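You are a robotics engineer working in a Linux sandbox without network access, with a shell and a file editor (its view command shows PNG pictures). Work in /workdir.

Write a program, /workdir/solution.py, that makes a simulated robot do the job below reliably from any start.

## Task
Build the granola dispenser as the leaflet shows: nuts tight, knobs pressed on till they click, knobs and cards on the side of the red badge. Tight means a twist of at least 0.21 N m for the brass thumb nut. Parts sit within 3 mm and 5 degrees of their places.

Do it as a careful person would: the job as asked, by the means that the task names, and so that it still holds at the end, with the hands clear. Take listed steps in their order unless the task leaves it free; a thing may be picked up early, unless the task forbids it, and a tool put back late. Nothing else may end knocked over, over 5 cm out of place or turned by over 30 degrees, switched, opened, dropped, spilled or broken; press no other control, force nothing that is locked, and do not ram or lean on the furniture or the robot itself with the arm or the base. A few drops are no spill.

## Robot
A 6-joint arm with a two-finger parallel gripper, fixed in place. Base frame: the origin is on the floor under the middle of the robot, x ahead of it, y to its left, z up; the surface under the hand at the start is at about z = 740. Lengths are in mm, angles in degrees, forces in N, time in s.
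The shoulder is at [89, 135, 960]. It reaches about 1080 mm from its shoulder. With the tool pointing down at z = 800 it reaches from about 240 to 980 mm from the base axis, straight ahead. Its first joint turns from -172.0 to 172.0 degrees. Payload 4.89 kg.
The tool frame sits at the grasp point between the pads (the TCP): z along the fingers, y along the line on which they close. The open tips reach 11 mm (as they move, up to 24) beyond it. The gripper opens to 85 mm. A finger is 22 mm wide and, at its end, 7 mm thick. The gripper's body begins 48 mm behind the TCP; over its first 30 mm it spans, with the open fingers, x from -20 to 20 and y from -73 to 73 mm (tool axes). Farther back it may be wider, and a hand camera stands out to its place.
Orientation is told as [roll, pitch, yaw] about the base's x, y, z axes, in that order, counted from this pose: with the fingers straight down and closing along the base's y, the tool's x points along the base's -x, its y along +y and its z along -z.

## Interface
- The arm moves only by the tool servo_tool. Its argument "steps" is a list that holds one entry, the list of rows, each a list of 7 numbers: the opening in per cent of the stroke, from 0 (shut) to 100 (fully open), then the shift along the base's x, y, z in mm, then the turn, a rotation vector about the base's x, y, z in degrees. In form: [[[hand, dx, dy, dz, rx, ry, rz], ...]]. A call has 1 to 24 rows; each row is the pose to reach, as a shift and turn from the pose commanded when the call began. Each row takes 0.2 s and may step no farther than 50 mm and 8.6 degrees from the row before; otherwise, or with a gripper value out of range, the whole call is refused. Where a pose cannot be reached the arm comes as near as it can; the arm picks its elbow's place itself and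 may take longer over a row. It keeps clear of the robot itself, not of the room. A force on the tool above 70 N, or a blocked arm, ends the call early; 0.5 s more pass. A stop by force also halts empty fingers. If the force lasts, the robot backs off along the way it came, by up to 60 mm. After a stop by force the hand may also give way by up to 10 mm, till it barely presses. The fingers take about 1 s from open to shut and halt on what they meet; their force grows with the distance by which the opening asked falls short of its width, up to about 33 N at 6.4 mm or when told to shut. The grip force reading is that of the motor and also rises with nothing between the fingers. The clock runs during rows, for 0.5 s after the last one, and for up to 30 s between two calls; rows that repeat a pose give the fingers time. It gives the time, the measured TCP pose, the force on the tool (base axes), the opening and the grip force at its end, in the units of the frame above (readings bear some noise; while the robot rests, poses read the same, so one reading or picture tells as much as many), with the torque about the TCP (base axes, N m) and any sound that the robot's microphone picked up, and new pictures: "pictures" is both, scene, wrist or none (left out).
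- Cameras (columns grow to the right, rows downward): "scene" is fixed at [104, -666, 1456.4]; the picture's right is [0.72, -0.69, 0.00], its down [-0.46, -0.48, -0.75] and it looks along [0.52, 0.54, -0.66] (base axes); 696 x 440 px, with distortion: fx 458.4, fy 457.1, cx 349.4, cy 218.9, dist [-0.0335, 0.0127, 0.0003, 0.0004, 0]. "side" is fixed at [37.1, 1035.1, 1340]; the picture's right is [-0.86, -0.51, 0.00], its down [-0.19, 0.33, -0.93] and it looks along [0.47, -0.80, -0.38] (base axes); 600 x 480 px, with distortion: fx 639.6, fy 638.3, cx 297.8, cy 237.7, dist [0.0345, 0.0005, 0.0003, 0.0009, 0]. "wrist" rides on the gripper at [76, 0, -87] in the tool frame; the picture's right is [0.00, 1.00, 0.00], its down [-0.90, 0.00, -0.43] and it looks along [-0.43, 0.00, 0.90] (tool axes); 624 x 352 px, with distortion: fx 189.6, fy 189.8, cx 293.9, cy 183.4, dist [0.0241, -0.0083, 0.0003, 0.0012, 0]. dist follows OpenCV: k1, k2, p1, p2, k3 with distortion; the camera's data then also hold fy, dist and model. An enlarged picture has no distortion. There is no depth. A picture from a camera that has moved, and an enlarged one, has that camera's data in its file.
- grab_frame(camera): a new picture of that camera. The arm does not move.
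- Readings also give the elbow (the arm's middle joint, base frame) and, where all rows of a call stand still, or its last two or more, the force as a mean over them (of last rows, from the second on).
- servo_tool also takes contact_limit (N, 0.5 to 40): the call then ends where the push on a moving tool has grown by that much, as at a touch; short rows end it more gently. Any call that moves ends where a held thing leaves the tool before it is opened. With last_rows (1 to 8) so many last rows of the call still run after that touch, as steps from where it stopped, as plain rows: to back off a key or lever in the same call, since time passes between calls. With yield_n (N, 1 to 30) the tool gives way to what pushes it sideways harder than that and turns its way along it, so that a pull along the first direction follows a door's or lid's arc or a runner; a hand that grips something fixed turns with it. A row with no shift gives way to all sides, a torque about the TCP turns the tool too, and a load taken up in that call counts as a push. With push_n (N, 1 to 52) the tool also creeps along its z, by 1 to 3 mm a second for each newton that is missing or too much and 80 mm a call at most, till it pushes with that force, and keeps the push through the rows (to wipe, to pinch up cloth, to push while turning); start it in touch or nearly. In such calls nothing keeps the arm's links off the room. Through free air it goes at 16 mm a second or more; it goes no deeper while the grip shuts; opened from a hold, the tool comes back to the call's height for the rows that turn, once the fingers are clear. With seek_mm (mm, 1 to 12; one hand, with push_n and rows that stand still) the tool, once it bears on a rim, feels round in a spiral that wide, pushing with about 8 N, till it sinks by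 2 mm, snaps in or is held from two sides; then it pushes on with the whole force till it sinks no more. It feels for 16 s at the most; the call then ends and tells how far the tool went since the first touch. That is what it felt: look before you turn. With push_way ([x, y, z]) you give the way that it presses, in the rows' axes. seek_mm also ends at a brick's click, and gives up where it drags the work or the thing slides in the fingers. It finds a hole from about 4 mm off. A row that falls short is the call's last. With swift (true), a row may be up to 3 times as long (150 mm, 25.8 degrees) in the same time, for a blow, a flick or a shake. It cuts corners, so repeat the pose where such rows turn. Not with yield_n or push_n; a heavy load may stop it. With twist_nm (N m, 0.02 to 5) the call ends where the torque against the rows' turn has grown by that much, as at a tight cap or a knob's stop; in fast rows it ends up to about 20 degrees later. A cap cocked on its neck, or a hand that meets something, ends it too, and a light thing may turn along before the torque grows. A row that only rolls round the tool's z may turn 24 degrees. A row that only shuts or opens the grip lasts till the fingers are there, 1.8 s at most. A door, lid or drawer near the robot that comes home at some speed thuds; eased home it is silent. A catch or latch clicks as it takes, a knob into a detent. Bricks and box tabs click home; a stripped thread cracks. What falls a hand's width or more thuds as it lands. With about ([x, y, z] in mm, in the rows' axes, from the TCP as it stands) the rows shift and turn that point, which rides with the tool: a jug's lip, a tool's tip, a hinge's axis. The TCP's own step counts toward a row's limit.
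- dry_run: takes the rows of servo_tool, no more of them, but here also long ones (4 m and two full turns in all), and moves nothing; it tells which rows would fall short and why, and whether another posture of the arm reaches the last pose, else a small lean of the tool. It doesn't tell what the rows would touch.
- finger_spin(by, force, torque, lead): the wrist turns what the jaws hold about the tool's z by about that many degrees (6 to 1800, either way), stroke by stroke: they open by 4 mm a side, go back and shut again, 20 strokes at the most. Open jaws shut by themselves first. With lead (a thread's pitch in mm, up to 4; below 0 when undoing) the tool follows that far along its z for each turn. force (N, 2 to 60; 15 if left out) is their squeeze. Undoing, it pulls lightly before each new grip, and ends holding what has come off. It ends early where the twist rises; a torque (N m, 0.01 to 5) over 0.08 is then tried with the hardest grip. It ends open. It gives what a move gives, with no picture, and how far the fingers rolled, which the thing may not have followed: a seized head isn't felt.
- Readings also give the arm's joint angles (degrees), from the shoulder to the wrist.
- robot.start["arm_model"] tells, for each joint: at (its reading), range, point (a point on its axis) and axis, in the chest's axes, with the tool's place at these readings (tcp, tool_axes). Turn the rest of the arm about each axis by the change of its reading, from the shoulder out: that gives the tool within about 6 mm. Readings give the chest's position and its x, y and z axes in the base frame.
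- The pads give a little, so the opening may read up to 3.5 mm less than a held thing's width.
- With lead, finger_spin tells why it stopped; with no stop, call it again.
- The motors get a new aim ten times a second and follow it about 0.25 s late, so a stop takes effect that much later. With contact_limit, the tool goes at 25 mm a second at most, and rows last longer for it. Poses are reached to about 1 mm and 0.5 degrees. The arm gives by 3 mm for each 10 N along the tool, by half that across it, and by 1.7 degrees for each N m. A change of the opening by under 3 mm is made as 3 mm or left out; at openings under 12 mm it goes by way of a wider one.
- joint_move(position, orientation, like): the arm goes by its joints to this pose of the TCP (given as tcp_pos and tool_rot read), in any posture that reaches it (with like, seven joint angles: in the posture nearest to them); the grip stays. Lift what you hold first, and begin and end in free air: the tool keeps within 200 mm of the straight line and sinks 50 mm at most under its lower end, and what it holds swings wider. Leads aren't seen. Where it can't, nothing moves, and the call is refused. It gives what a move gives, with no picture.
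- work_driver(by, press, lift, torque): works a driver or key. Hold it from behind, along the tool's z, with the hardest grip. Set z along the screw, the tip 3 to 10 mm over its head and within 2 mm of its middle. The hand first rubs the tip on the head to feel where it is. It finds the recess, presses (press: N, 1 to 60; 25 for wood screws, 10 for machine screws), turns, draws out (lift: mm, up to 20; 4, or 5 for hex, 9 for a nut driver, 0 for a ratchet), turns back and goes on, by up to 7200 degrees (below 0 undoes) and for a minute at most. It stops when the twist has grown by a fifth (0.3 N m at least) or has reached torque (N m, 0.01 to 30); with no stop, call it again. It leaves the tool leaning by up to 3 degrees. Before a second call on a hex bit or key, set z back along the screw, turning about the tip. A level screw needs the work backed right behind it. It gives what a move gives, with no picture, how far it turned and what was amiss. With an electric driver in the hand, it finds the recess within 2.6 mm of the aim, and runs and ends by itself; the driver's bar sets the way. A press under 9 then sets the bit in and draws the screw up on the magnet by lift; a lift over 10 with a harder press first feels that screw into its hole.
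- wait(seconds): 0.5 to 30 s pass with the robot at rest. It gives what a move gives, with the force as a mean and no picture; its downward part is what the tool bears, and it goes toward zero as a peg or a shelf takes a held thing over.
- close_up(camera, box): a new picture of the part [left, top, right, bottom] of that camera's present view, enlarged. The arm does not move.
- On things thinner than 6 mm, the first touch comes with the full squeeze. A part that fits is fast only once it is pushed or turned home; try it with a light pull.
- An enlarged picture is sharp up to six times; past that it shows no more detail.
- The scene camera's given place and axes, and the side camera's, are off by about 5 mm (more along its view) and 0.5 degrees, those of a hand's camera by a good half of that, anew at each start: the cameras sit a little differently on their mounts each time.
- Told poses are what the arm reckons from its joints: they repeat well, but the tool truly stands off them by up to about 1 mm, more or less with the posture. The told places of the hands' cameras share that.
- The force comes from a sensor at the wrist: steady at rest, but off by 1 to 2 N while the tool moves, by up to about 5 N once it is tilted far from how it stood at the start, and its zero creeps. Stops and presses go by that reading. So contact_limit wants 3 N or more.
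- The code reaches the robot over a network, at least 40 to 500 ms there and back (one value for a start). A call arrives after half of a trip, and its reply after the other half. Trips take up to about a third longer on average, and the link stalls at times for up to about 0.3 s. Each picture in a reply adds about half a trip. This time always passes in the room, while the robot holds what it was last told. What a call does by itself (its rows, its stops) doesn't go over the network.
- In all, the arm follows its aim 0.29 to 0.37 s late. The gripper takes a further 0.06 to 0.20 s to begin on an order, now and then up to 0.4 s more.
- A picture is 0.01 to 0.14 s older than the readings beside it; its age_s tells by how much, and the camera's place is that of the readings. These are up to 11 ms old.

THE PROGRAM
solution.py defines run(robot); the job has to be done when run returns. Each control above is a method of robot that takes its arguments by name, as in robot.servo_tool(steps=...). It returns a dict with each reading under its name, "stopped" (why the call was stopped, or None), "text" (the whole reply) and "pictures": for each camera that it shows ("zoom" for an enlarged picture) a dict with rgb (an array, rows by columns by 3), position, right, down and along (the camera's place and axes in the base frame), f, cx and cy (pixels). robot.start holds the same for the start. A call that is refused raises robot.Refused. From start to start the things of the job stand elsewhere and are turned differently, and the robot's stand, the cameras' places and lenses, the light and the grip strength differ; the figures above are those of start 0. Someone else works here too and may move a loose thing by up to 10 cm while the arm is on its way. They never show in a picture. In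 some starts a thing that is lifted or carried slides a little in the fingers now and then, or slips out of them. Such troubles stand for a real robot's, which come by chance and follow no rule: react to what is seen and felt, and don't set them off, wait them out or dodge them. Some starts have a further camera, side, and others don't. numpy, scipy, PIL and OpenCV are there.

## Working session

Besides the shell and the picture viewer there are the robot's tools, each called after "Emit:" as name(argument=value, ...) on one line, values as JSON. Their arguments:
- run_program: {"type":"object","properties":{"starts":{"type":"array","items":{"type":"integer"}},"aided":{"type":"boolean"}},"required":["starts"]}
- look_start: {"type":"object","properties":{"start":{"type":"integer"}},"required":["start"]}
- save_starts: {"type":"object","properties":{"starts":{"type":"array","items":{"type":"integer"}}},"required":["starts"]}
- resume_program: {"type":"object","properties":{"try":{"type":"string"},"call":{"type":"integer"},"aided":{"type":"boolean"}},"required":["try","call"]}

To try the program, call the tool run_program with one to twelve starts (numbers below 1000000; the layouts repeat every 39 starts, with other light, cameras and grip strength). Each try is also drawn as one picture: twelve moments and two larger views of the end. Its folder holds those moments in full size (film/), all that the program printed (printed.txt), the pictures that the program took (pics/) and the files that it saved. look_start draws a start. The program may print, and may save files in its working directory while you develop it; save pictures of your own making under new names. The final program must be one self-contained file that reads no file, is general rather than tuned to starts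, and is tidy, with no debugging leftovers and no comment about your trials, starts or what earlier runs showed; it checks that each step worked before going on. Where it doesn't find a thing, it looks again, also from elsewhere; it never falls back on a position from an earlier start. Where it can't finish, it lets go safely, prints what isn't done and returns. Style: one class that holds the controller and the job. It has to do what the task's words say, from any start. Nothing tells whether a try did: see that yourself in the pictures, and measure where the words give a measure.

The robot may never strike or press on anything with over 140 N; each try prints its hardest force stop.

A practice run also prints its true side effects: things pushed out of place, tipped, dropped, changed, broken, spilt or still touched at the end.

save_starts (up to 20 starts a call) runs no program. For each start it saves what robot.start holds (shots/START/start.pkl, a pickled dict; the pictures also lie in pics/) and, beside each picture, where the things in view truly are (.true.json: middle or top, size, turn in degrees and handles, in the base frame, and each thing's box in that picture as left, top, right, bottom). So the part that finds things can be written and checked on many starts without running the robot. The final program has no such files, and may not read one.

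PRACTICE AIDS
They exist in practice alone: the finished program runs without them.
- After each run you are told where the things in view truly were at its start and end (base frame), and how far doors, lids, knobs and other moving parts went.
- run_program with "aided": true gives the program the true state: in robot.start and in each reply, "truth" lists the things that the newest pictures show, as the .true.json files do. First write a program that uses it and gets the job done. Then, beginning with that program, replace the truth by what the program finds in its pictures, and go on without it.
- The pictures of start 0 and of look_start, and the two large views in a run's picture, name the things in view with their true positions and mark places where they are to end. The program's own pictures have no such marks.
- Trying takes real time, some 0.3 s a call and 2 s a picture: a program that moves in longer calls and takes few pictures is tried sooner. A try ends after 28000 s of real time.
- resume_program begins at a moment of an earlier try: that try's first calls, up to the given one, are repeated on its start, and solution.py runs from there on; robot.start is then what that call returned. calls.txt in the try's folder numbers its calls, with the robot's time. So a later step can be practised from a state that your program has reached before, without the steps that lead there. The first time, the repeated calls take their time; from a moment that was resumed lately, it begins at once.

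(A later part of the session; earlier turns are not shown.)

View /workdir/runs/005_start0/w3.png

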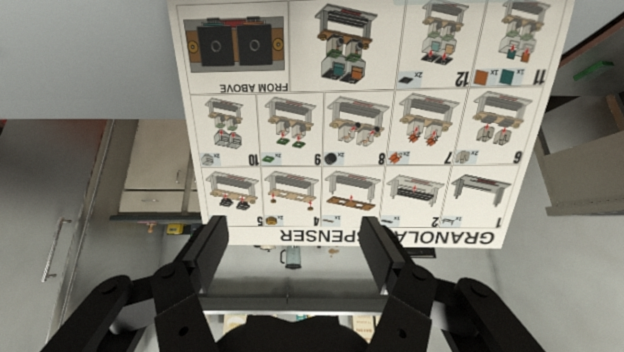

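View /tmp/b.png

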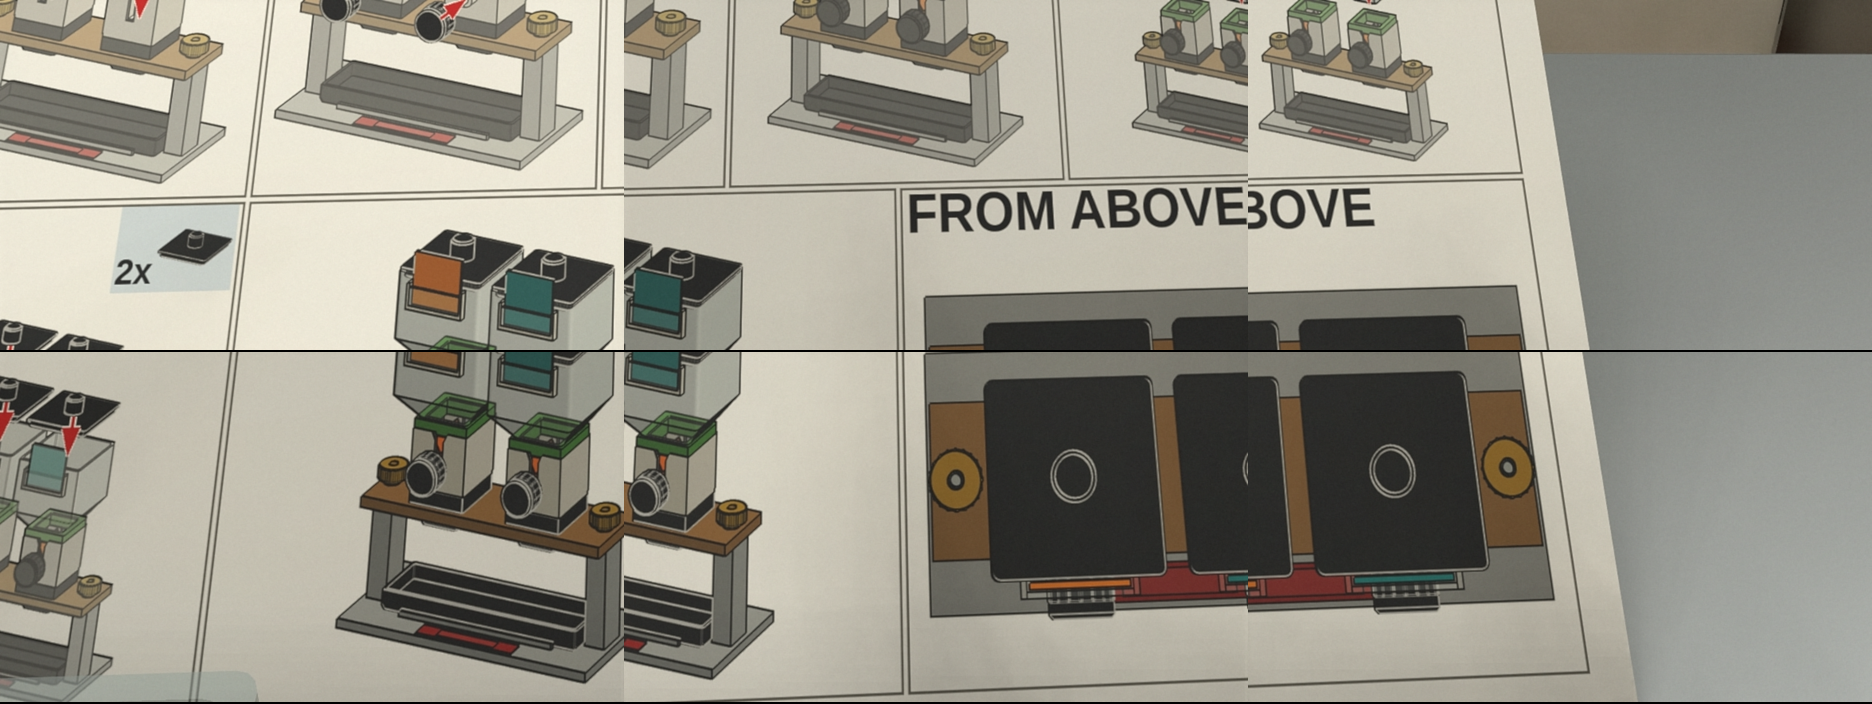

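View /tmp/a.png

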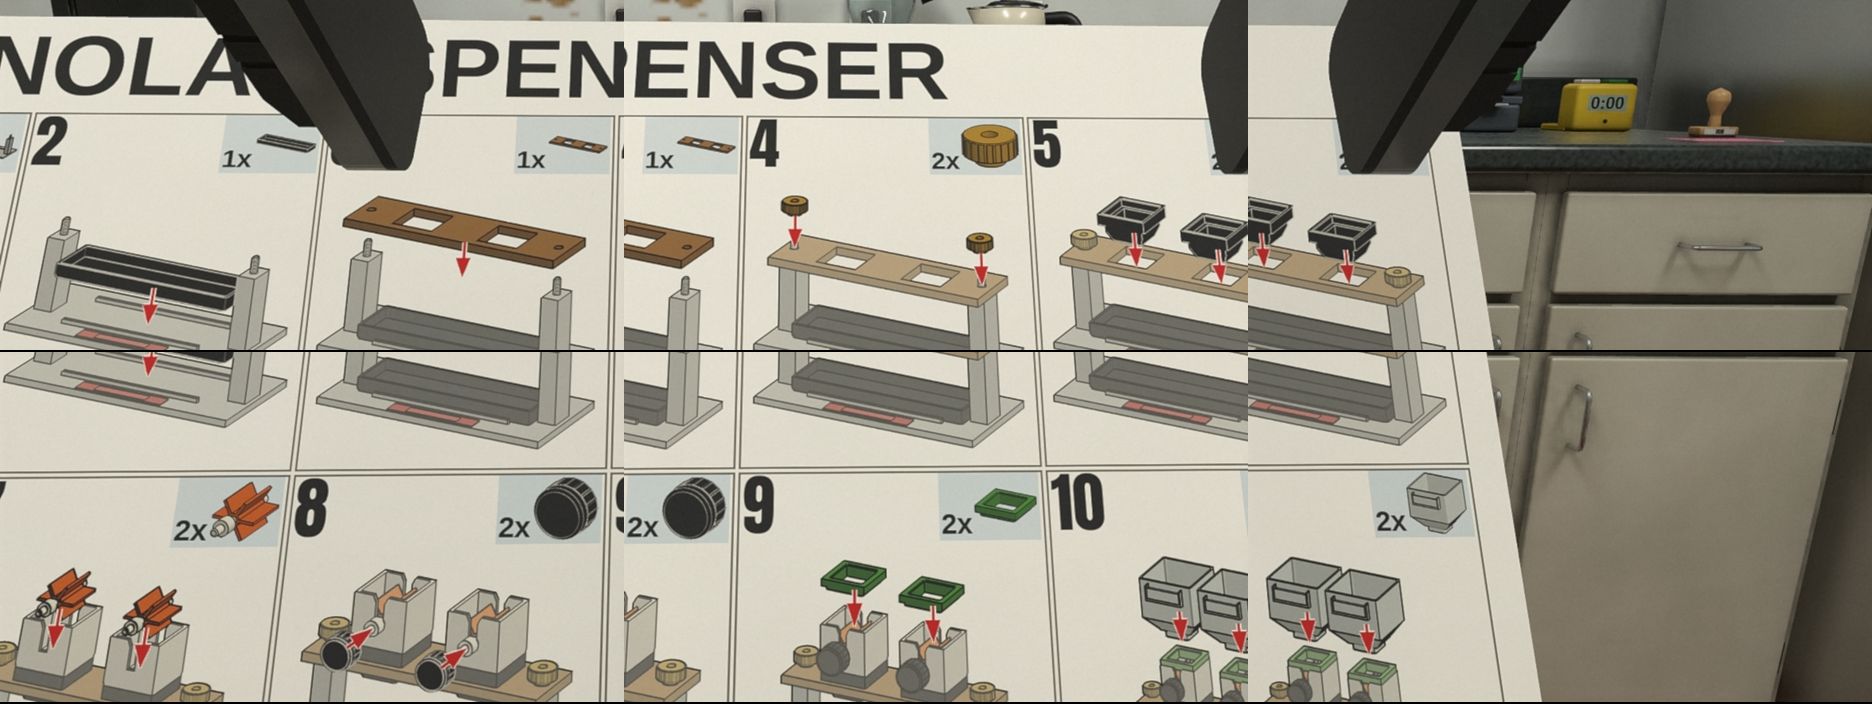

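```bash
cd /workdir/runs/005_start0; python3 -c "
from PIL import Image
o=Image.new('RGB',(624*2,352*2))
for i,y in enumerate((180,120,60,0)):
    o.paste(Image.open('z_%d_420.png'%y),(624*(i//2),352*(i%2)))
o.save('/tmp/a.png')
import os
os.chdir('/workdir')
o=Image.new('RGB',(696*3,440*3))
for i in range(9):
    o.paste(Image.open('shots/%d/pics/000_scene.png'%(i+2)).crop((0,0,696,440)),(696*(i%3),440*(i//3)))
o.save('/tmp/b.png')
for i in range(20): print(i,[Image.open('shots/%d/pics/000_%s.png'%(i,c)).size for c in ('scene','wrist','side')])
"
```

```text
0 [(696, 440), (624, 352), (600, 480)]
1 [(696, 440), (624, 352), (600, 480)]
2 [(696, 440), (624, 352), (600, 480)]
3 [(696, 440), (624, 352), (600, 480)]
4 [(696, 440), (624, 352), (600, 480)]
5 [(696, 440), (624, 352), (600, 480)]
6 [(696, 440), (624, 352), (600, 480)]
7 [(696, 440), (624, 352), (600, 480)]
8 [(696, 440), (624, 352), (600, 480)]
9 [(696, 440), (624, 352), (600, 480)]
10 [(696, 440), (624, 352), (600, 480)]
11 [(696, 440), (624, 352), (600, 480)]
12 [(696, 440), (624, 352), (600, 480)]
13 [(696, 440), (624, 352), (600, 480)]
14 [(696, 440), (624, 352), (600, 480)]
15 [(696, 440), (624, 352), (600, 480)]
16 [(696, 440), (624, 352), (600, 480)]
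17 [(696, 440), (624, 352), (600, 480)]
18 [(696, 440), (624, 352), (600, 480)]
19 [(696, 440), (624, 352), (600, 480)]
```

View /tmp/a.png

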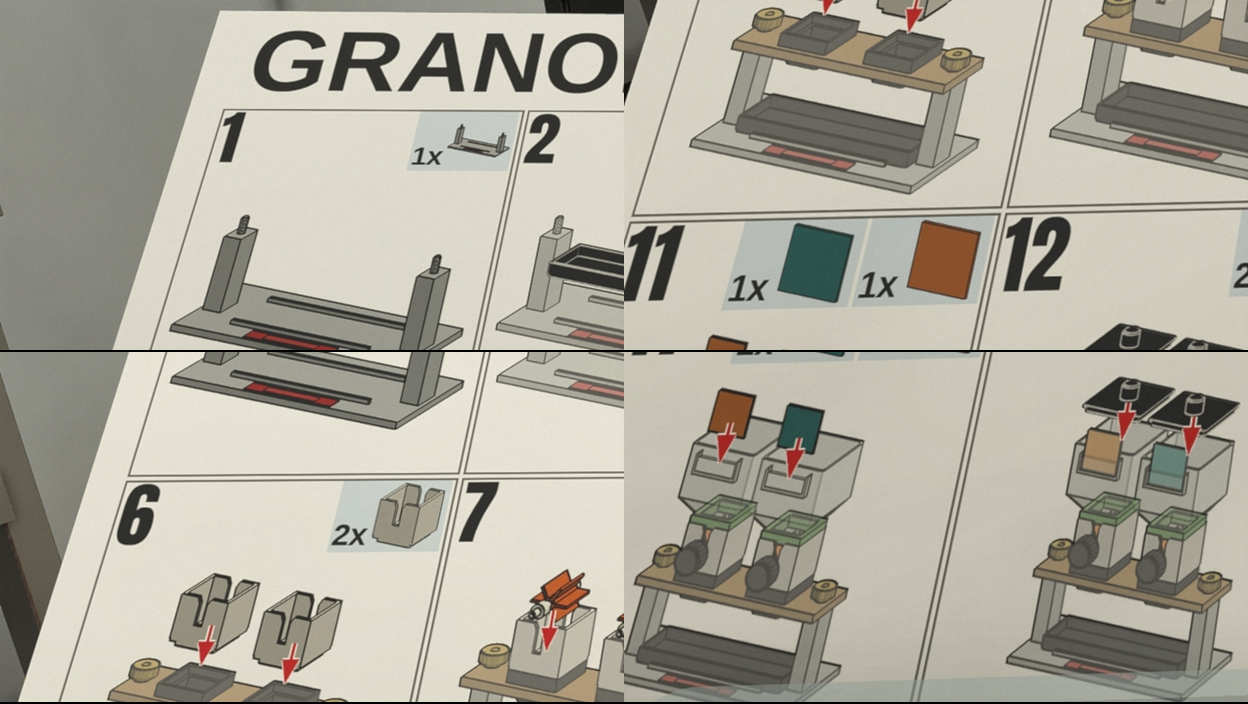

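View /tmp/b.png

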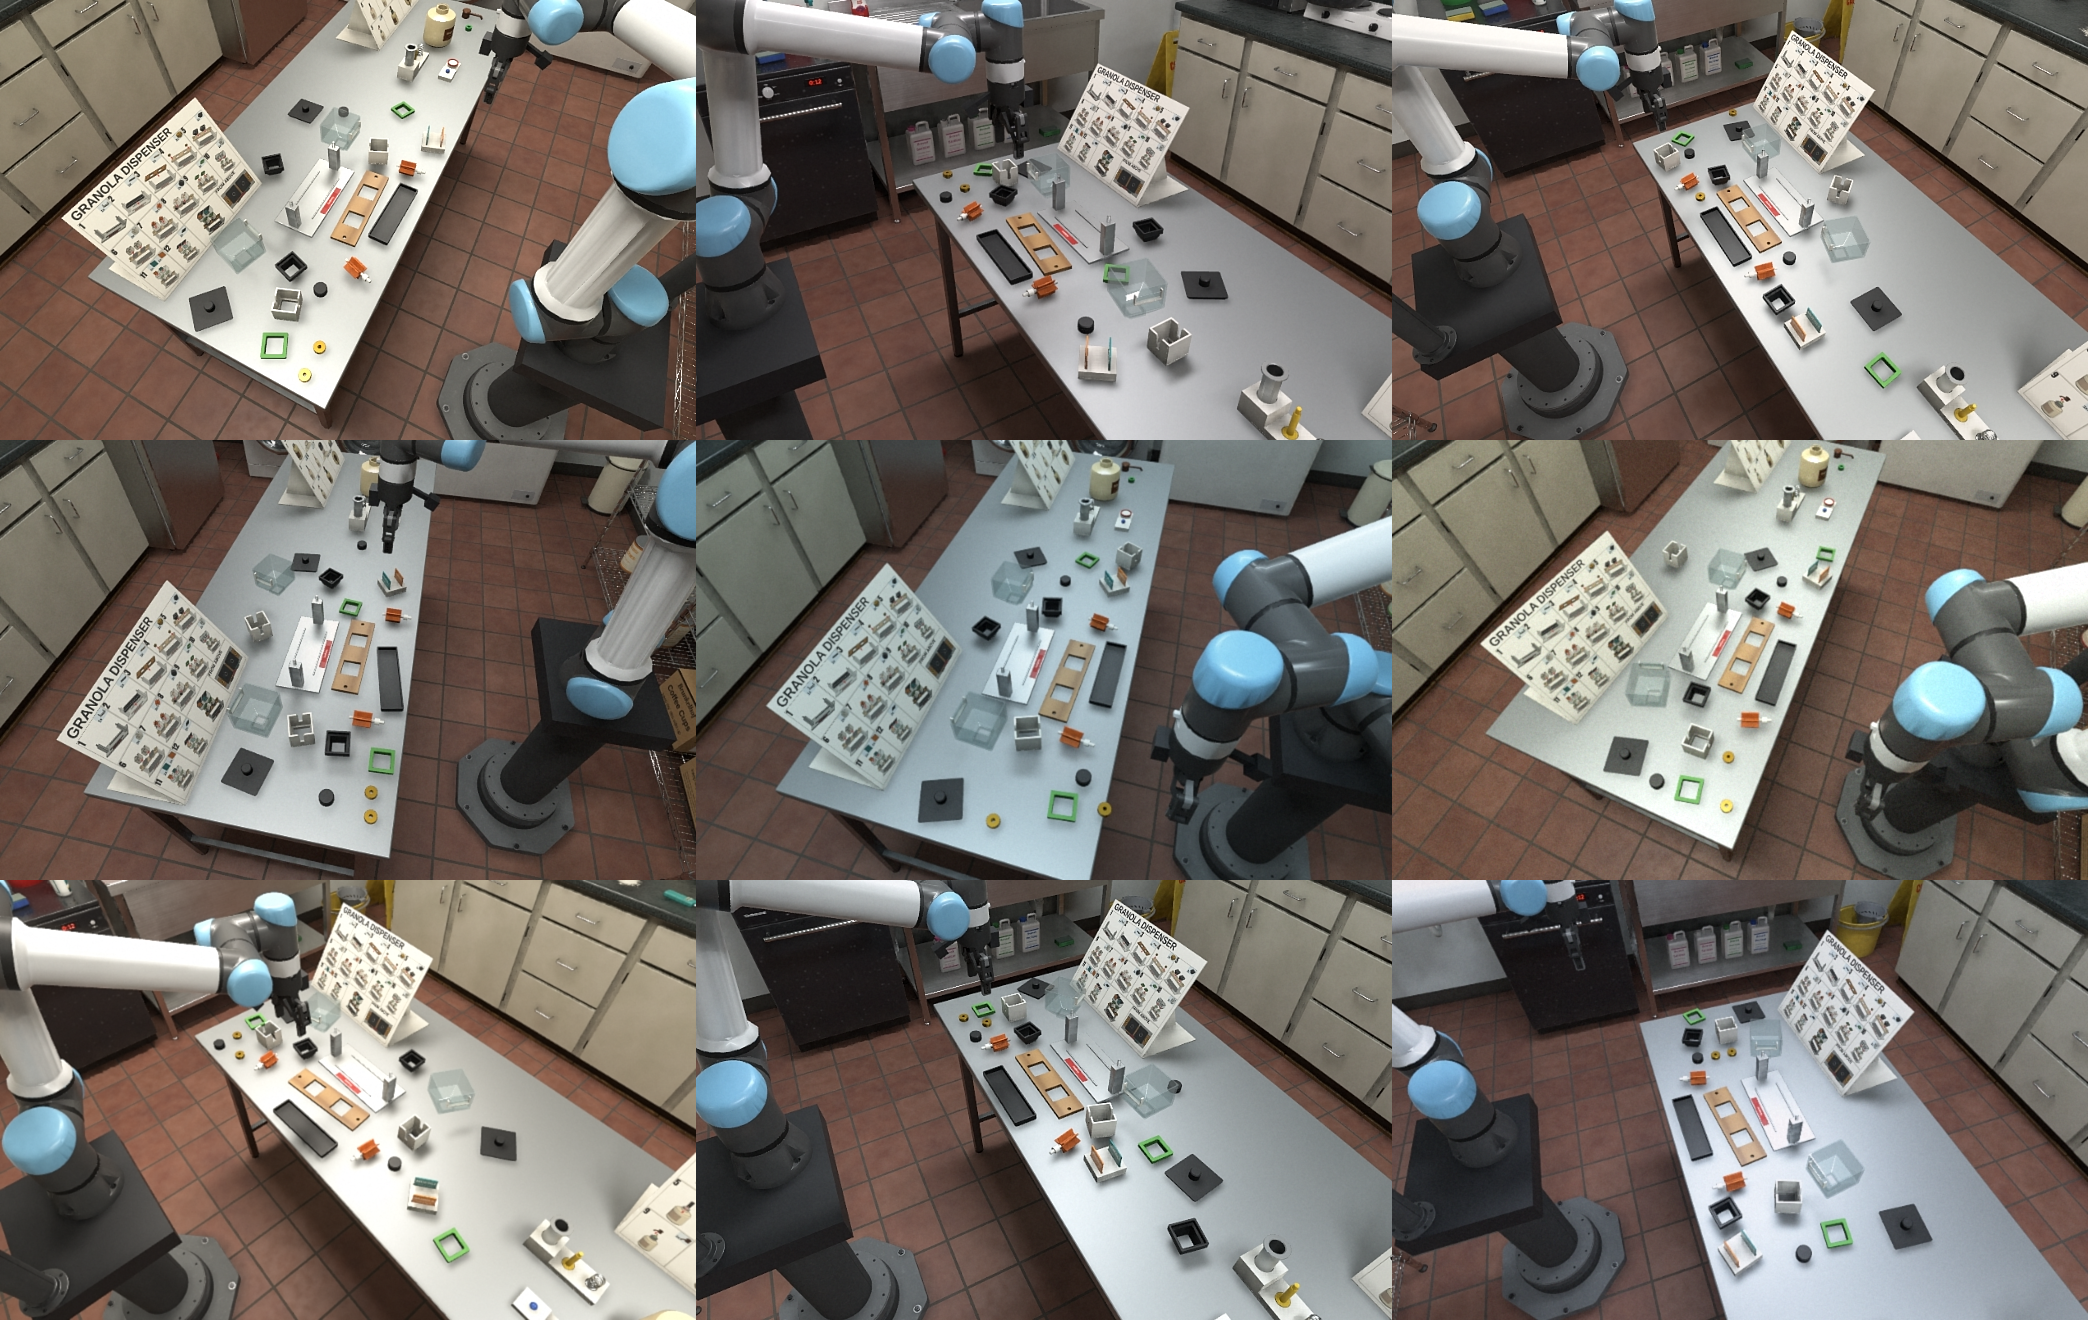

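```bash
cd /workdir; cat > /tmp/l.py <<'E'
import json,pickle,numpy as np,collections
allt=collections.defaultdict(list)
for i in range(20):
    seen={}
    for c in ('scene','wrist','side'):
        for t in json.load(open(f'shots/{i}/pics/000_{c}.true.json'))['things']:
            seen[(t['name'],tuple(t['centre']))]=t
    d=pickle.load(open(f'shots/{i}/start.pkl','rb'))
    print(i,d['tcp_pos'],d['tool_rot'],d['chest position'],d['arm_model']['point'][0],len(seen),[round(float(x)) for x in d['pictures']['scene']['position']],round(d['pictures']['wrist']['f']),round(d['pictures']['wrist']['cx']),round(d['pictures']['wrist']['cy']), np.round(d['pictures']['wrist']['position']-np.array(d['tcp_pos'])))
    for t in seen.values(): allt[t['name']].append(t)
for k,v in allt.items():
    c=np.array([t['centre'] for t in v]); 
    print(k,len(v),c.min(0),c.max(0),set(tuple(t['size']) for t in v),set(t['tilt'] for t in v),set(tuple(t['foot_top_z']) for t in v))
    print('   yaw',sorted(int(t['yaw']) for t in v))
E
python3 /tmp/l.py
```

```text
0 [513.7, 40.7, 1083.1] [0.0, 0.0, 0.0] [-0.1, -0.1, 959.9] [60.0, 0.0, 0.0] 16 [104, -666, 1456] 190 294 183 [-76.   0.  87.]
1 [504.4, 287.1, 1043.0] [0.0, 0.0, 0.0] [-0.3, 0.0, 959.9] [60.0, 0.0, 0.0] 16 [228, -615, 1684] 190 294 183 [-77.   1.  87.]
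2 [440.1, -363.6, 1066.5] [0.0, 0.0, -0.1] [0.0, -0.2, 960.0] [60.0, 0.0, 0.0] 16 [388, 502, 1688] 190 294 183 [-76.   1.  87.]
3 [640.2, -69.2, 1049.9] [0.0, 0.1, 0.0] [-0.0, -0.1, 959.9] [60.0, 0.0, 0.0] 16 [172, -1069, 1594] 190 294 183 [-77.  -1.  87.]
4 [559.1, 44.6, 1027.0] [0.0, -0.1, 0.1] [-0.1, 0.2, 959.9] [60.0, 0.0, 0.0] 16 [300, -818, 1664] 190 294 183 [-76.   0.  87.]
5 [607.3, -125.2, 1070.7] [0.0, 0.0, -0.1] [0.0, 0.0, 960.1] [60.0, 0.0, 0.0] 16 [556, 671, 1617] 190 294 183 [-76.  -0.  87.]
6 [410.8, 329.6, 1023.7] [0.0, 0.0, 0.0] [-0.1, 0.2, 960.0] [60.0, 0.0, 0.0] 16 [519, 652, 1640] 190 294 183 [-76.  -0.  87.]
7 [319.0, 291.5, 1042.8] [0.3, 0.2, -0.2] [0.1, -0.1, 959.9] [60.0, 0.0, 0.0] 16 [432, 537, 1675] 190 294 183 [-75.  -1.  87.]
8 [623.7, -26.2, 998.5] [0.0, 0.0, 0.0] [0.1, 0.1, 960.1] [60.0, 0.0, 0.0] 16 [227, -715, 1661] 190 294 183 [-76.   1.  87.]
9 [603.1, 150.3, 995.4] [0.0, 0.1, -0.1] [0.0, 0.2, 960.1] [60.0, 0.0, 0.0] 16 [302, -770, 1578] 190 294 183 [-75.   0.  87.]
10 [391.3, 263.0, 1090.9] [0.0, 0.0, 0.0] [0.1, -0.2, 960.0] [60.0, 0.0, 0.0] 16 [465, -746, 1666] 190 294 183 [-77.   1.  87.]
11 [437.2, -204.8, 1009.2] [-0.1, 0.0, 0.0] [0.1, -0.1, 960.2] [60.0, 0.0, 0.0] 16 [1316, 528, 1507] 190 294 183 [-76.   1.  87.]
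12 [415.8, -179.5, 1021.9] [0.0, 0.2, -0.1] [0.1, -0.1, 960.0] [60.0, 0.0, 0.0] 16 [501, 754, 1608] 190 294 183 [-77.   0.  87.]
13 [564.1, 274.7, 1033.0] [0.0, 0.0, -0.1] [0.0, 0.0, 960.2] [60.0, 0.0, 0.0] 16 [153, -673, 1516] 190 294 183 [-76.   1.  87.]
14 [606.0, 5.1, 1046.5] [0.0, 0.1, 0.0] [-0.0, 0.2, 959.9] [60.0, 0.0, 0.0] 16 [298, 691, 1570] 190 294 183 [-76.   1.  87.]
15 [597.2, -71.5, 1017.0] [0.0, 0.1, 0.0] [0.1, -0.1, 960.0] [60.0, 0.0, 0.0] 16 [188, 458, 1536] 190 294 183 [-77.   1.  87.]
16 [364.1, 297.7, 1055.5] [0.0, 0.1, 0.0] [-0.0, -0.2, 959.9] [60.0, 0.0, 0.0] 16 [128, -750, 1427] 190 294 183 [-75.   0.  87.]
17 [404.7, -356.0, 1093.2] [0.0, 0.1, 0.1] [0.1, 0.1, 960.1] [60.0, 0.0, 0.0] 16 [1047, -785, 1632] 190 294 183 [-77.   0.  87.]
18 [443.1, -252.3, 1008.9] [0.0, 0.0, 0.0] [0.0, 0.0, 960.1] [60.0, 0.0, 0.0] 16 [19, 545, 1515] 190 294 183 [-76.  -1.  87.]
19 [485.6, 234.3, 1031.5] [0.0, 0.1, 0.0] [0.1, -0.2, 960.1] [60.0, 0.0, 0.0] 16 [1082, -823, 1615] 190 294 183 [-76.   1.  87.]
crumb catcher 20 [ 520. -185.  748.] [904.  45. 748.] {(205.0, 58.0, 17.0)} {0} {(740.0, 757.0)}
   yaw [-96, -91, -91, -91, -90, -90, -90, -89, -89, -88, -87, -86, -86, -85, -79, 88, 89, 91, 93, 95]
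wooden bridge 20 [ 608. -155.  745.] [785.  62. 745.] {(256.0, 72.0, 10.0)} {0} {(740.0, 750.0)}
   yaw [-95, -95, -94, -93, -92, -91, -91, -91, -90, -90, -89, -88, -87, -87, -84, -84, -83, 86, 89, 90]
dispenser chute 40 [ 566. -528.  758.] [997. 426. 758.] {(58.0, 58.0, 36.0)} {0} {(740.0, 776.0)}
   yaw [-177, -172, -171, -169, -158, -138, -126, -109, -109, -105, -105, -103, -98, -95, -90, -89, -88, -86, -85, -80, -78, -77, -64, -61, -27, -25, -8, 9, 11, 13, 15, 31, 84, 84, 91, 96, 98, 151, 168, 168]
wheel housing 40 [ 588. -589.  770.] [1034.  432.  770.] {(58.0, 58.0, 61.0)} {0} {(740.0, 801.0)}
   yaw [-180, -177, -168, -114, -111, -108, -101, -98, -94, -91, -90, -88, -87, -72, -71, -69, -68, -66, -63, -41, -37, -5, -1, 2, 19, 39, 63, 70, 87, 90, 92, 100, 104, 127, 166, 169, 174, 175, 179, 180]
hopper seal 40 [ 478. -695.  747.] [876. 455. 747.] {(58.0, 58.0, 15.0)} {0} {(740.0, 755.0)}
   yaw [-173, -173, -167, -153, -150, -128, -122, -116, -103, -97, -94, -93, -91, -91, -87, -85, -82, -80, -77, -74, -73, -64, -58, -40, -40, -16, 4, 6, 48, 52, 69, 78, 81, 83, 83, 93, 106, 115, 132, 147]
clear hopper 40 [ 518. -393.  792.] [1034.  277.  792.] {(92.0, 100.0, 104.0)} {0} {(740.0, 844.0)}
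   yaw [-178, -159, -120, -108, -101, -96, -95, -94, -93, -92, -91, -90, -90, -88, -88, -85, -82, -82, -81, -74, -71, -58, -34, -28, -19, -18, -11, 19, 22, 35, 70, 77, 83, 86, 92, 96, 148, 154, 161, 179]
hopper lid 40 [ 458. -570.  754.] [1031.  424.  754.] {(91.0, 91.0, 29.0)} {0} {(740.0, 769.0)}
   yaw [-180, -174, -172, -164, -105, -103, -98, -98, -91, -91, -88, -88, -82, -78, -74, -72, -56, -53, -46, -42, -42, -25, -20, -20, -7, -5, -4, -1, 17, 21, 27, 59, 60, 80, 83, 88, 88, 89, 144, 153]
paddle wheel 40 [ 537. -344.  759.] [876. 258. 759.] {(42.0, 38.0, 88.0)} {90} {(740.0, 778.0)}
   yaw [-116, -110, -104, -103, -102, -98, -98, -97, -96, -94, -94, -93, -92, -91, -90, -90, -90, -90, -90, -89, -89, -88, -86, -83, -83, -82, -80, -79, -77, -75, -69, -69, -64, -59, 76, 85, 87, 90, 91, 112]
orange granola card 20 [ 544. -528.  771.] [905. 340. 771.] {(53.0, 3.0, 52.0)} {0} {(745.0, 797.0)}
   yaw [-125, -111, -109, -99, -95, -93, -91, -91, -89, -87, -87, -75, -74, -73, -57, -54, -52, 75, 76, 85]
teal muesli card 20 [ 586. -529.  771.] [861. 351. 771.] {(53.0, 3.0, 52.0)} {0} {(745.0, 797.0)}
   yaw [-125, -111, -109, -99, -95, -93, -91, -91, -89, -87, -87, -75, -74, -73, -57, -54, -52, 75, 76, 85]
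```

```bash
cd /workdir; cat > /tmp/l.py <<'E'
import json,pickle,numpy as np,collections
from PIL import Image
rev=[]
for i in range(20):
    seen={}
    for c in ('scene','wrist','side'):
        for t in json.load(open(f'shots/{i}/pics/000_{c}.true.json'))['things']:
            seen[(t['name'],tuple(t['centre']))]=t
    s=''
    for t in seen.values():
        if t['name'] in('crumb catcher','wooden bridge','paddle wheel'): s+=' %s %s %d'%(t['name'][:5],[int(x) for x in t['centre'][:2]],t['yaw'])
        if t['name']=='crumb catcher' and t['yaw']>0: rev.append(i)
    print(i,s)
print(rev)
o=Image.new('RGB',(696*3,440*2))
for k,i in enumerate(rev[:6]):
    o.paste(Image.open('shots/%d/pics/000_scene.png'%i),(696*(k%3),440*(k//3)))
o.paste(Image.open('shots/%d/pics/000_side.png'%rev[0]),(696*2,440))
o.save('/tmp/b.png')
E
python3 /tmp/l.py
```

```text
0  crumb [520, -50] -90 woode [608, -49] -91 paddl [546, 141] -79 paddl [537, -230] -98
1  crumb [567, -67] 91 woode [657, -114] -93 paddl [575, 89] -89 paddl [646, -305] -96
2  crumb [571, -143] 88 woode [663, -124] -87 paddl [579, 68] -110 paddl [585, -305] -83
3  crumb [621, -51] -91 woode [721, -38] -95 paddl [620, 153] -69 paddl [634, -213] -88
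4  crumb [630, -185] -91 woode [721, -155] -91 paddl [622, 46] -80 paddl [648, -344] -103
5  crumb [561, 45] -79 woode [668, -17] -92 paddl [599, 190] -90 paddl [567, -178] -90
6  crumb [562, -71] -91 woode [658, -29] -94 paddl [597, 145] -98 paddl [610, -232] -102
7  crumb [567, -22] -88 woode [665, -51] -90 paddl [568, 142] -69 paddl [602, -232] -97
8  crumb [556, -145] -87 woode [668, -102] -83 paddl [607, 119] -82 paddl [625, -310] -94
9  crumb [598, -2] -89 woode [711, -1] -90 paddl [644, 189] -89 paddl [644, -212] -75
10  crumb [557, -86] -89 woode [666, -112] -84 paddl [608, 69] -104 paddl [600, -284] -90
11  crumb [904, -37] 89 woode [785, -58] 86 paddl [818, -248] 85 paddl [814, 185] 87
12  crumb [564, 40] -85 woode [668, 62] -95 paddl [594, 249] -77 paddl [592, -126] -64
13  crumb [549, -14] -90 woode [666, -23] -87 paddl [597, 211] -116 paddl [613, -194] -86
14  crumb [568, 21] -90 woode [671, 42] -84 paddl [605, 258] -94 paddl [594, -168] -92
15  crumb [667, -94] -86 woode [759, -47] -89 paddl [678, 182] -59 paddl [678, -249] -93
16  crumb [661, -71] -86 woode [778, -31] -91 paddl [679, 123] -91 paddl [677, -268] -90
17  crumb [839, -73] 95 woode [730, -109] 89 paddl [832, -292] 76 paddl [811, 104] 91
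18  crumb [558, -43] -96 woode [675, -22] -88 paddl [672, 175] -90 paddl [615, -197] -83
19  crumb [898, -101] 93 woode [769, -148] 90 paddl [876, -286] 112 paddl [851, 40] 90
[1, 2, 11, 17, 19]
```

View /tmp/b.png

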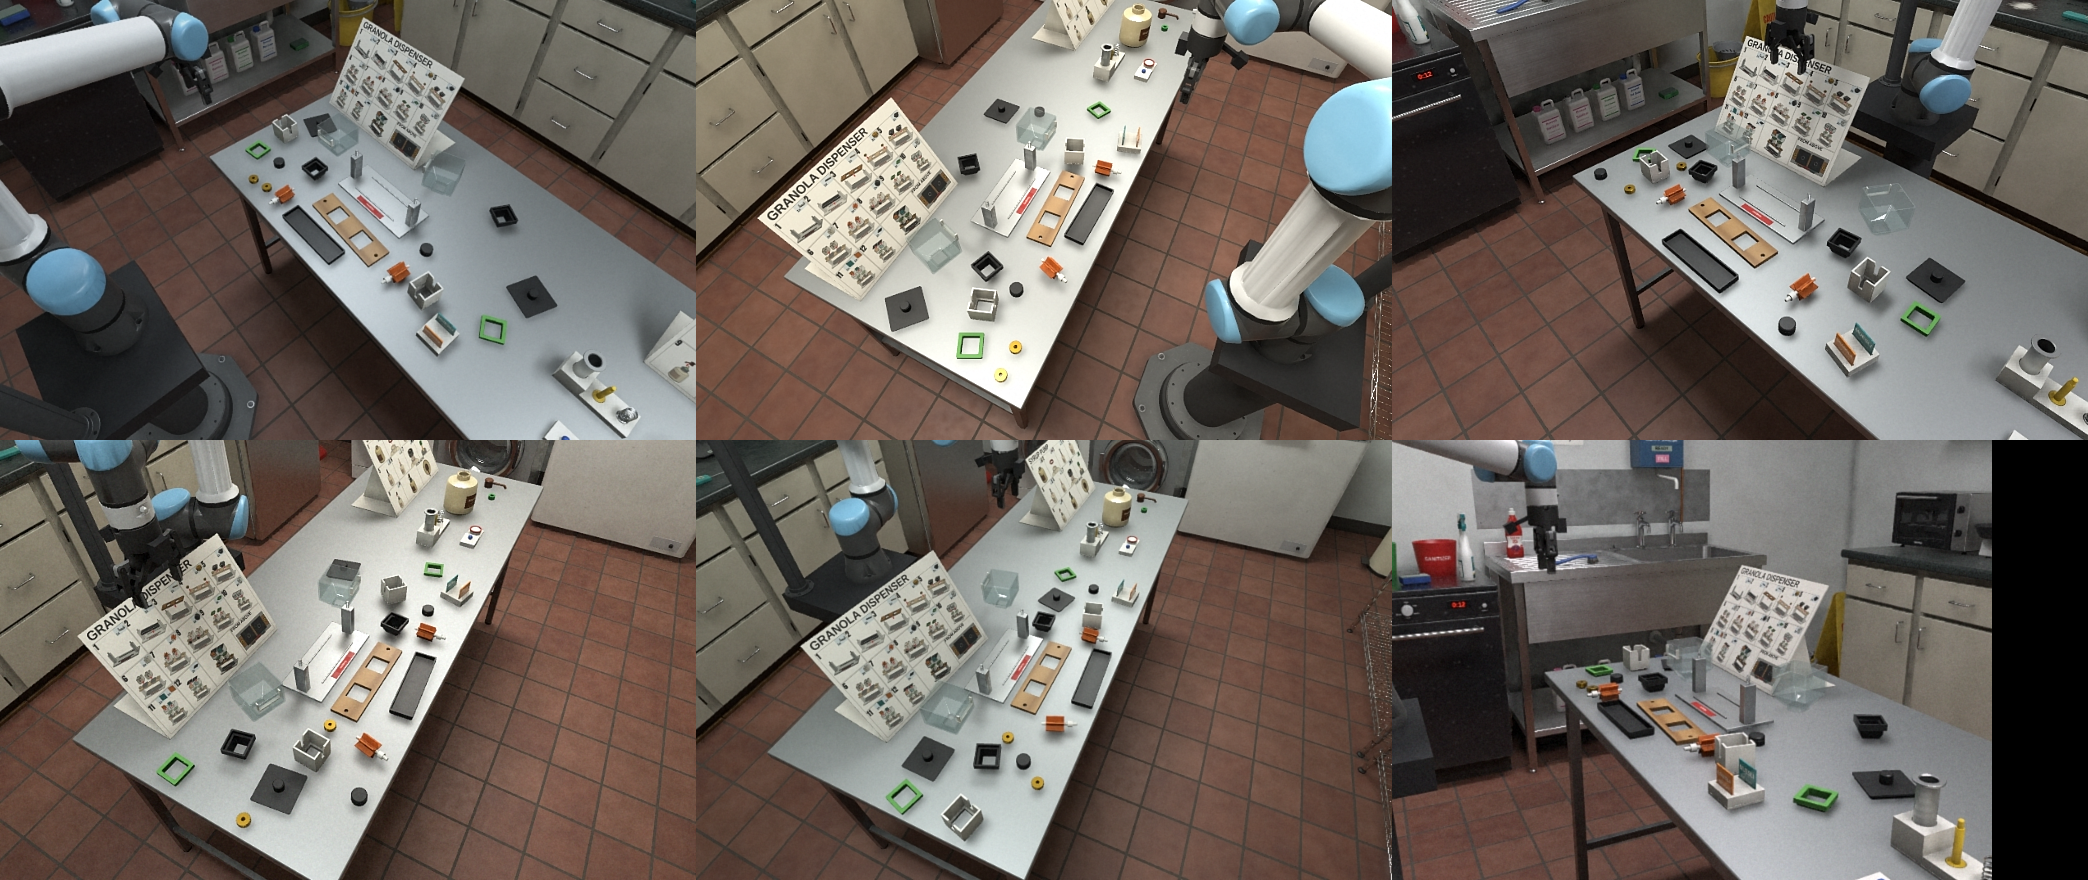

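```bash
mkdir -p /workdir/dev; cd /workdir; cat > solution.py <<'E'
import numpy as np, pickle, cv2
from scipy.spatial.transform import Rotation as Rot
def run(robot):
    out={}
    def proj(p,P):
        d=np.array(P,float)-p['position']; z=d@p['along']
        x,y=d@p['right']/z,d@p['down']/z
        r=x*x+y*y; k=p['dist']; s=1+k[0]*r+k[1]*r*r
        return p['cx']+p['f']*x*s,p['cy']+p['f']*y*s,z
    def z(cam,p,P,size,name):
        u,v,d=proj(p,P); H,W=p['rgb'].shape[:2]
        h=max(size*p['f']/d/2,H/12); w=h*W/H
        u=np.clip(u,w,W-w); v=np.clip(v,h,H-h)
        r = robot.close_up(camera=cam, box=[int(u-w),int(v-h),int(u+w),int(v+h)])
        out[name]=r['pictures']['zoom']
    S=robot.start['pictures']
    parts={'catcher':([520,-50,748],150),'bridge':([608,-49,745],180),'chute':([696,134,758],90),'chute2':([666,-236,758],90),'housing':([660,225,770],110),'seal':([686,373,747],80),'hopper':([804,166,792],170),'hopper2':([798,-277,792],170),'lid':([818,301,754],110),'wheel':([546,141,759],80),'cards':([623,-364,765],110),'stand':([735,-50,770],220),'knob':([565,250,750],60),'nut':([462,150,748],60)}
    z('side',S['side'],robot.start['tcp_pos']+np.array([0,0,90]),330,'gripper_side')
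    for k,(P,s) in parts.items():
        z('side',S['side'],P,s,k+'_side')
    for k,(P,s) in parts.items():
        P=np.array(P,float)
        zt=930 if k in('hopper','hopper2','stand','bridge','catcher') else 880
        for nm,dx in (('top',76),('obl',-40)):
            r=robot.joint_move(position=[P[0]+dx,P[1],zt],orientation=[0,0,0])
            r=robot.wait(seconds=0.5)
            p=dict(S['wrist']); R=Rot.from_euler('xyz',r['tool_rot'],degrees=True).as_matrix()
            p['position']=np.array(r['tcp_pos'])+R@(S['wrist']['position']-np.array(robot.start['tcp_pos']))
            z('wrist',p,P,s,k+'_'+nm)
    pickle.dump(out,open('meas.pkl','wb'))
E
```

```text
(no output)
```

Emit:
run_program(starts=[0], aided=true)

```text
start 0: the program ran to its end; ended at 93 s after 99 calls; force stops 0; side effects: none; picture: runs/006_start0/film.png
truly, at the start (base frame, mm): crumb catcher middle [520.0, -50.0, 748.0], turned -90.0 degrees; wooden bridge middle [608.0, -49.0, 745.0], turned -91.0 degrees; dispenser chute middle [696.0, 134.0, 758.0], turned -77.0 degrees; wheel housing middle [660.0, 225.0, 770.0], turned -88.0 degrees; hopper seal middle [686.0, 373.0, 747.0], turned 106.0 degrees; clear hopper middle [804.0, 166.0, 792.0], turned -88.0 degrees; hopper lid middle [818.0, 301.0, 754.0], turned -91.0 degrees; paddle wheel middle [546.0, 141.0, 759.0], turned -79.0 degrees; orange granola card middle [601.0, -365.0, 771.0], turned -87.0 degrees; dispenser chute middle [666.0, -236.0, 758.0], turned -126.0 degrees; wheel housing middle [936.0, -423.0, 770.0], turned -177.0 degrees; hopper seal middle [532.0, -344.0, 747.0], turned 78.0 degrees; clear hopper middle [798.0, -277.0, 792.0], turned -58.0 degrees; hopper lid middle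 [745.0, -430.0, 754.0], turned -98.0 degrees; paddle wheel middle [537.0, -230.0, 759.0], turned -98.0 degrees; teal muesli card middle [645.0, -363.0, 771.0], turned -87.0 degrees
truly, at the end (base frame, mm): crumb catcher middle [520.0, -50.0, 748.0], turned -90.0 degrees; wooden bridge middle [608.0, -49.0, 745.0], turned -91.0 degrees; dispenser chute middle [696.0, 134.0, 758.0], turned -77.0 degrees; wheel housing middle [660.0, 225.0, 770.0], turned -88.0 degrees; hopper seal middle [686.0, 373.0, 747.0], turned 106.0 degrees; clear hopper middle [804.0, 166.0, 792.0], turned -88.0 degrees; hopper lid middle [818.0, 301.0, 754.0], turned -91.0 degrees; paddle wheel middle [546.0, 141.0, 759.0], turned -79.0 degrees; orange granola card middle [601.0, -365.0, 771.0], turned -87.0 degrees; dispenser chute middle [666.0, -236.0, 758.0], turned -126.0 degrees; wheel housing middle [936.0, -423.0, 770.0], turned -177.0 degrees; hopper seal middle [532.0, -344.0, 747.0], turned 78.0 degrees; clear hopper middle [798.0, -277.0, 792.0], turned -58.0 degrees; hopper lid middle [745.0, -430.0, 754.0], turned -98.0 degrees; paddle wheel middle [537.0, -230.0, 759.0], turned -98.0 degrees; teal muesli card middle [645.0, -363.0, 771.0], turned -87.0 degrees
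```

```bash
cd /workdir; cat > dev/mont.py <<'E'
import numpy as np, cv2
from PIL import Image
def mont(ims, cols, out='/tmp/a.png', scale=1.0, labels=None):
    ims=[cv2.resize(i,None,fx=scale,fy=scale,interpolation=cv2.INTER_AREA if scale<1 else cv2.INTER_CUBIC) if scale!=1 else i for i in ims]
    ims=[np.dstack([i]*3) if i.ndim==2 else i for i in ims]
    h=max(i.shape[0] for i in ims); w=max(i.shape[1] for i in ims)
    rows=(len(ims)+cols-1)//cols
    o=np.zeros((h*rows,w*cols,3),np.uint8)
    for k,i in enumerate(ims):
        o[h*(k//cols):h*(k//cols)+i.shape[0],w*(k%cols):w*(k%cols)+i.shape[1]]=i
        if labels: cv2.putText(o,str(labels[k]),(w*(k%cols)+3,h*(k//cols)+14),0,0.5,(255,255,0),1,cv2.LINE_AA)
    Image.fromarray(o).save(out)
E
python3 -c "
import sys; sys.path.insert(0,'dev')
from mont import *
import pickle
m=pickle.load(open('runs/006_start0/meas.pkl','rb'))
g=lambda i:(255*(i/255.)**0.6).astype(np.uint8)
mont([g(m[k+'_side']['rgb']) for k in ['gripper','chute2','housing','seal','hopper','lid','wheel','cards','nut']],3,scale=0.9)
mont([g(m[k+'_'+v]['rgb'][:,100:524]) for v in ('top','obl') for k in ['chute','housing','seal','wheel']]+[g(m[k+'_'+v]['rgb'][:,100:524]) for v in ('top','obl') for k in ['hopper','hopper2','cards','lid']],4,'/tmp/b.png')
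"
```

```text
(no output)
```

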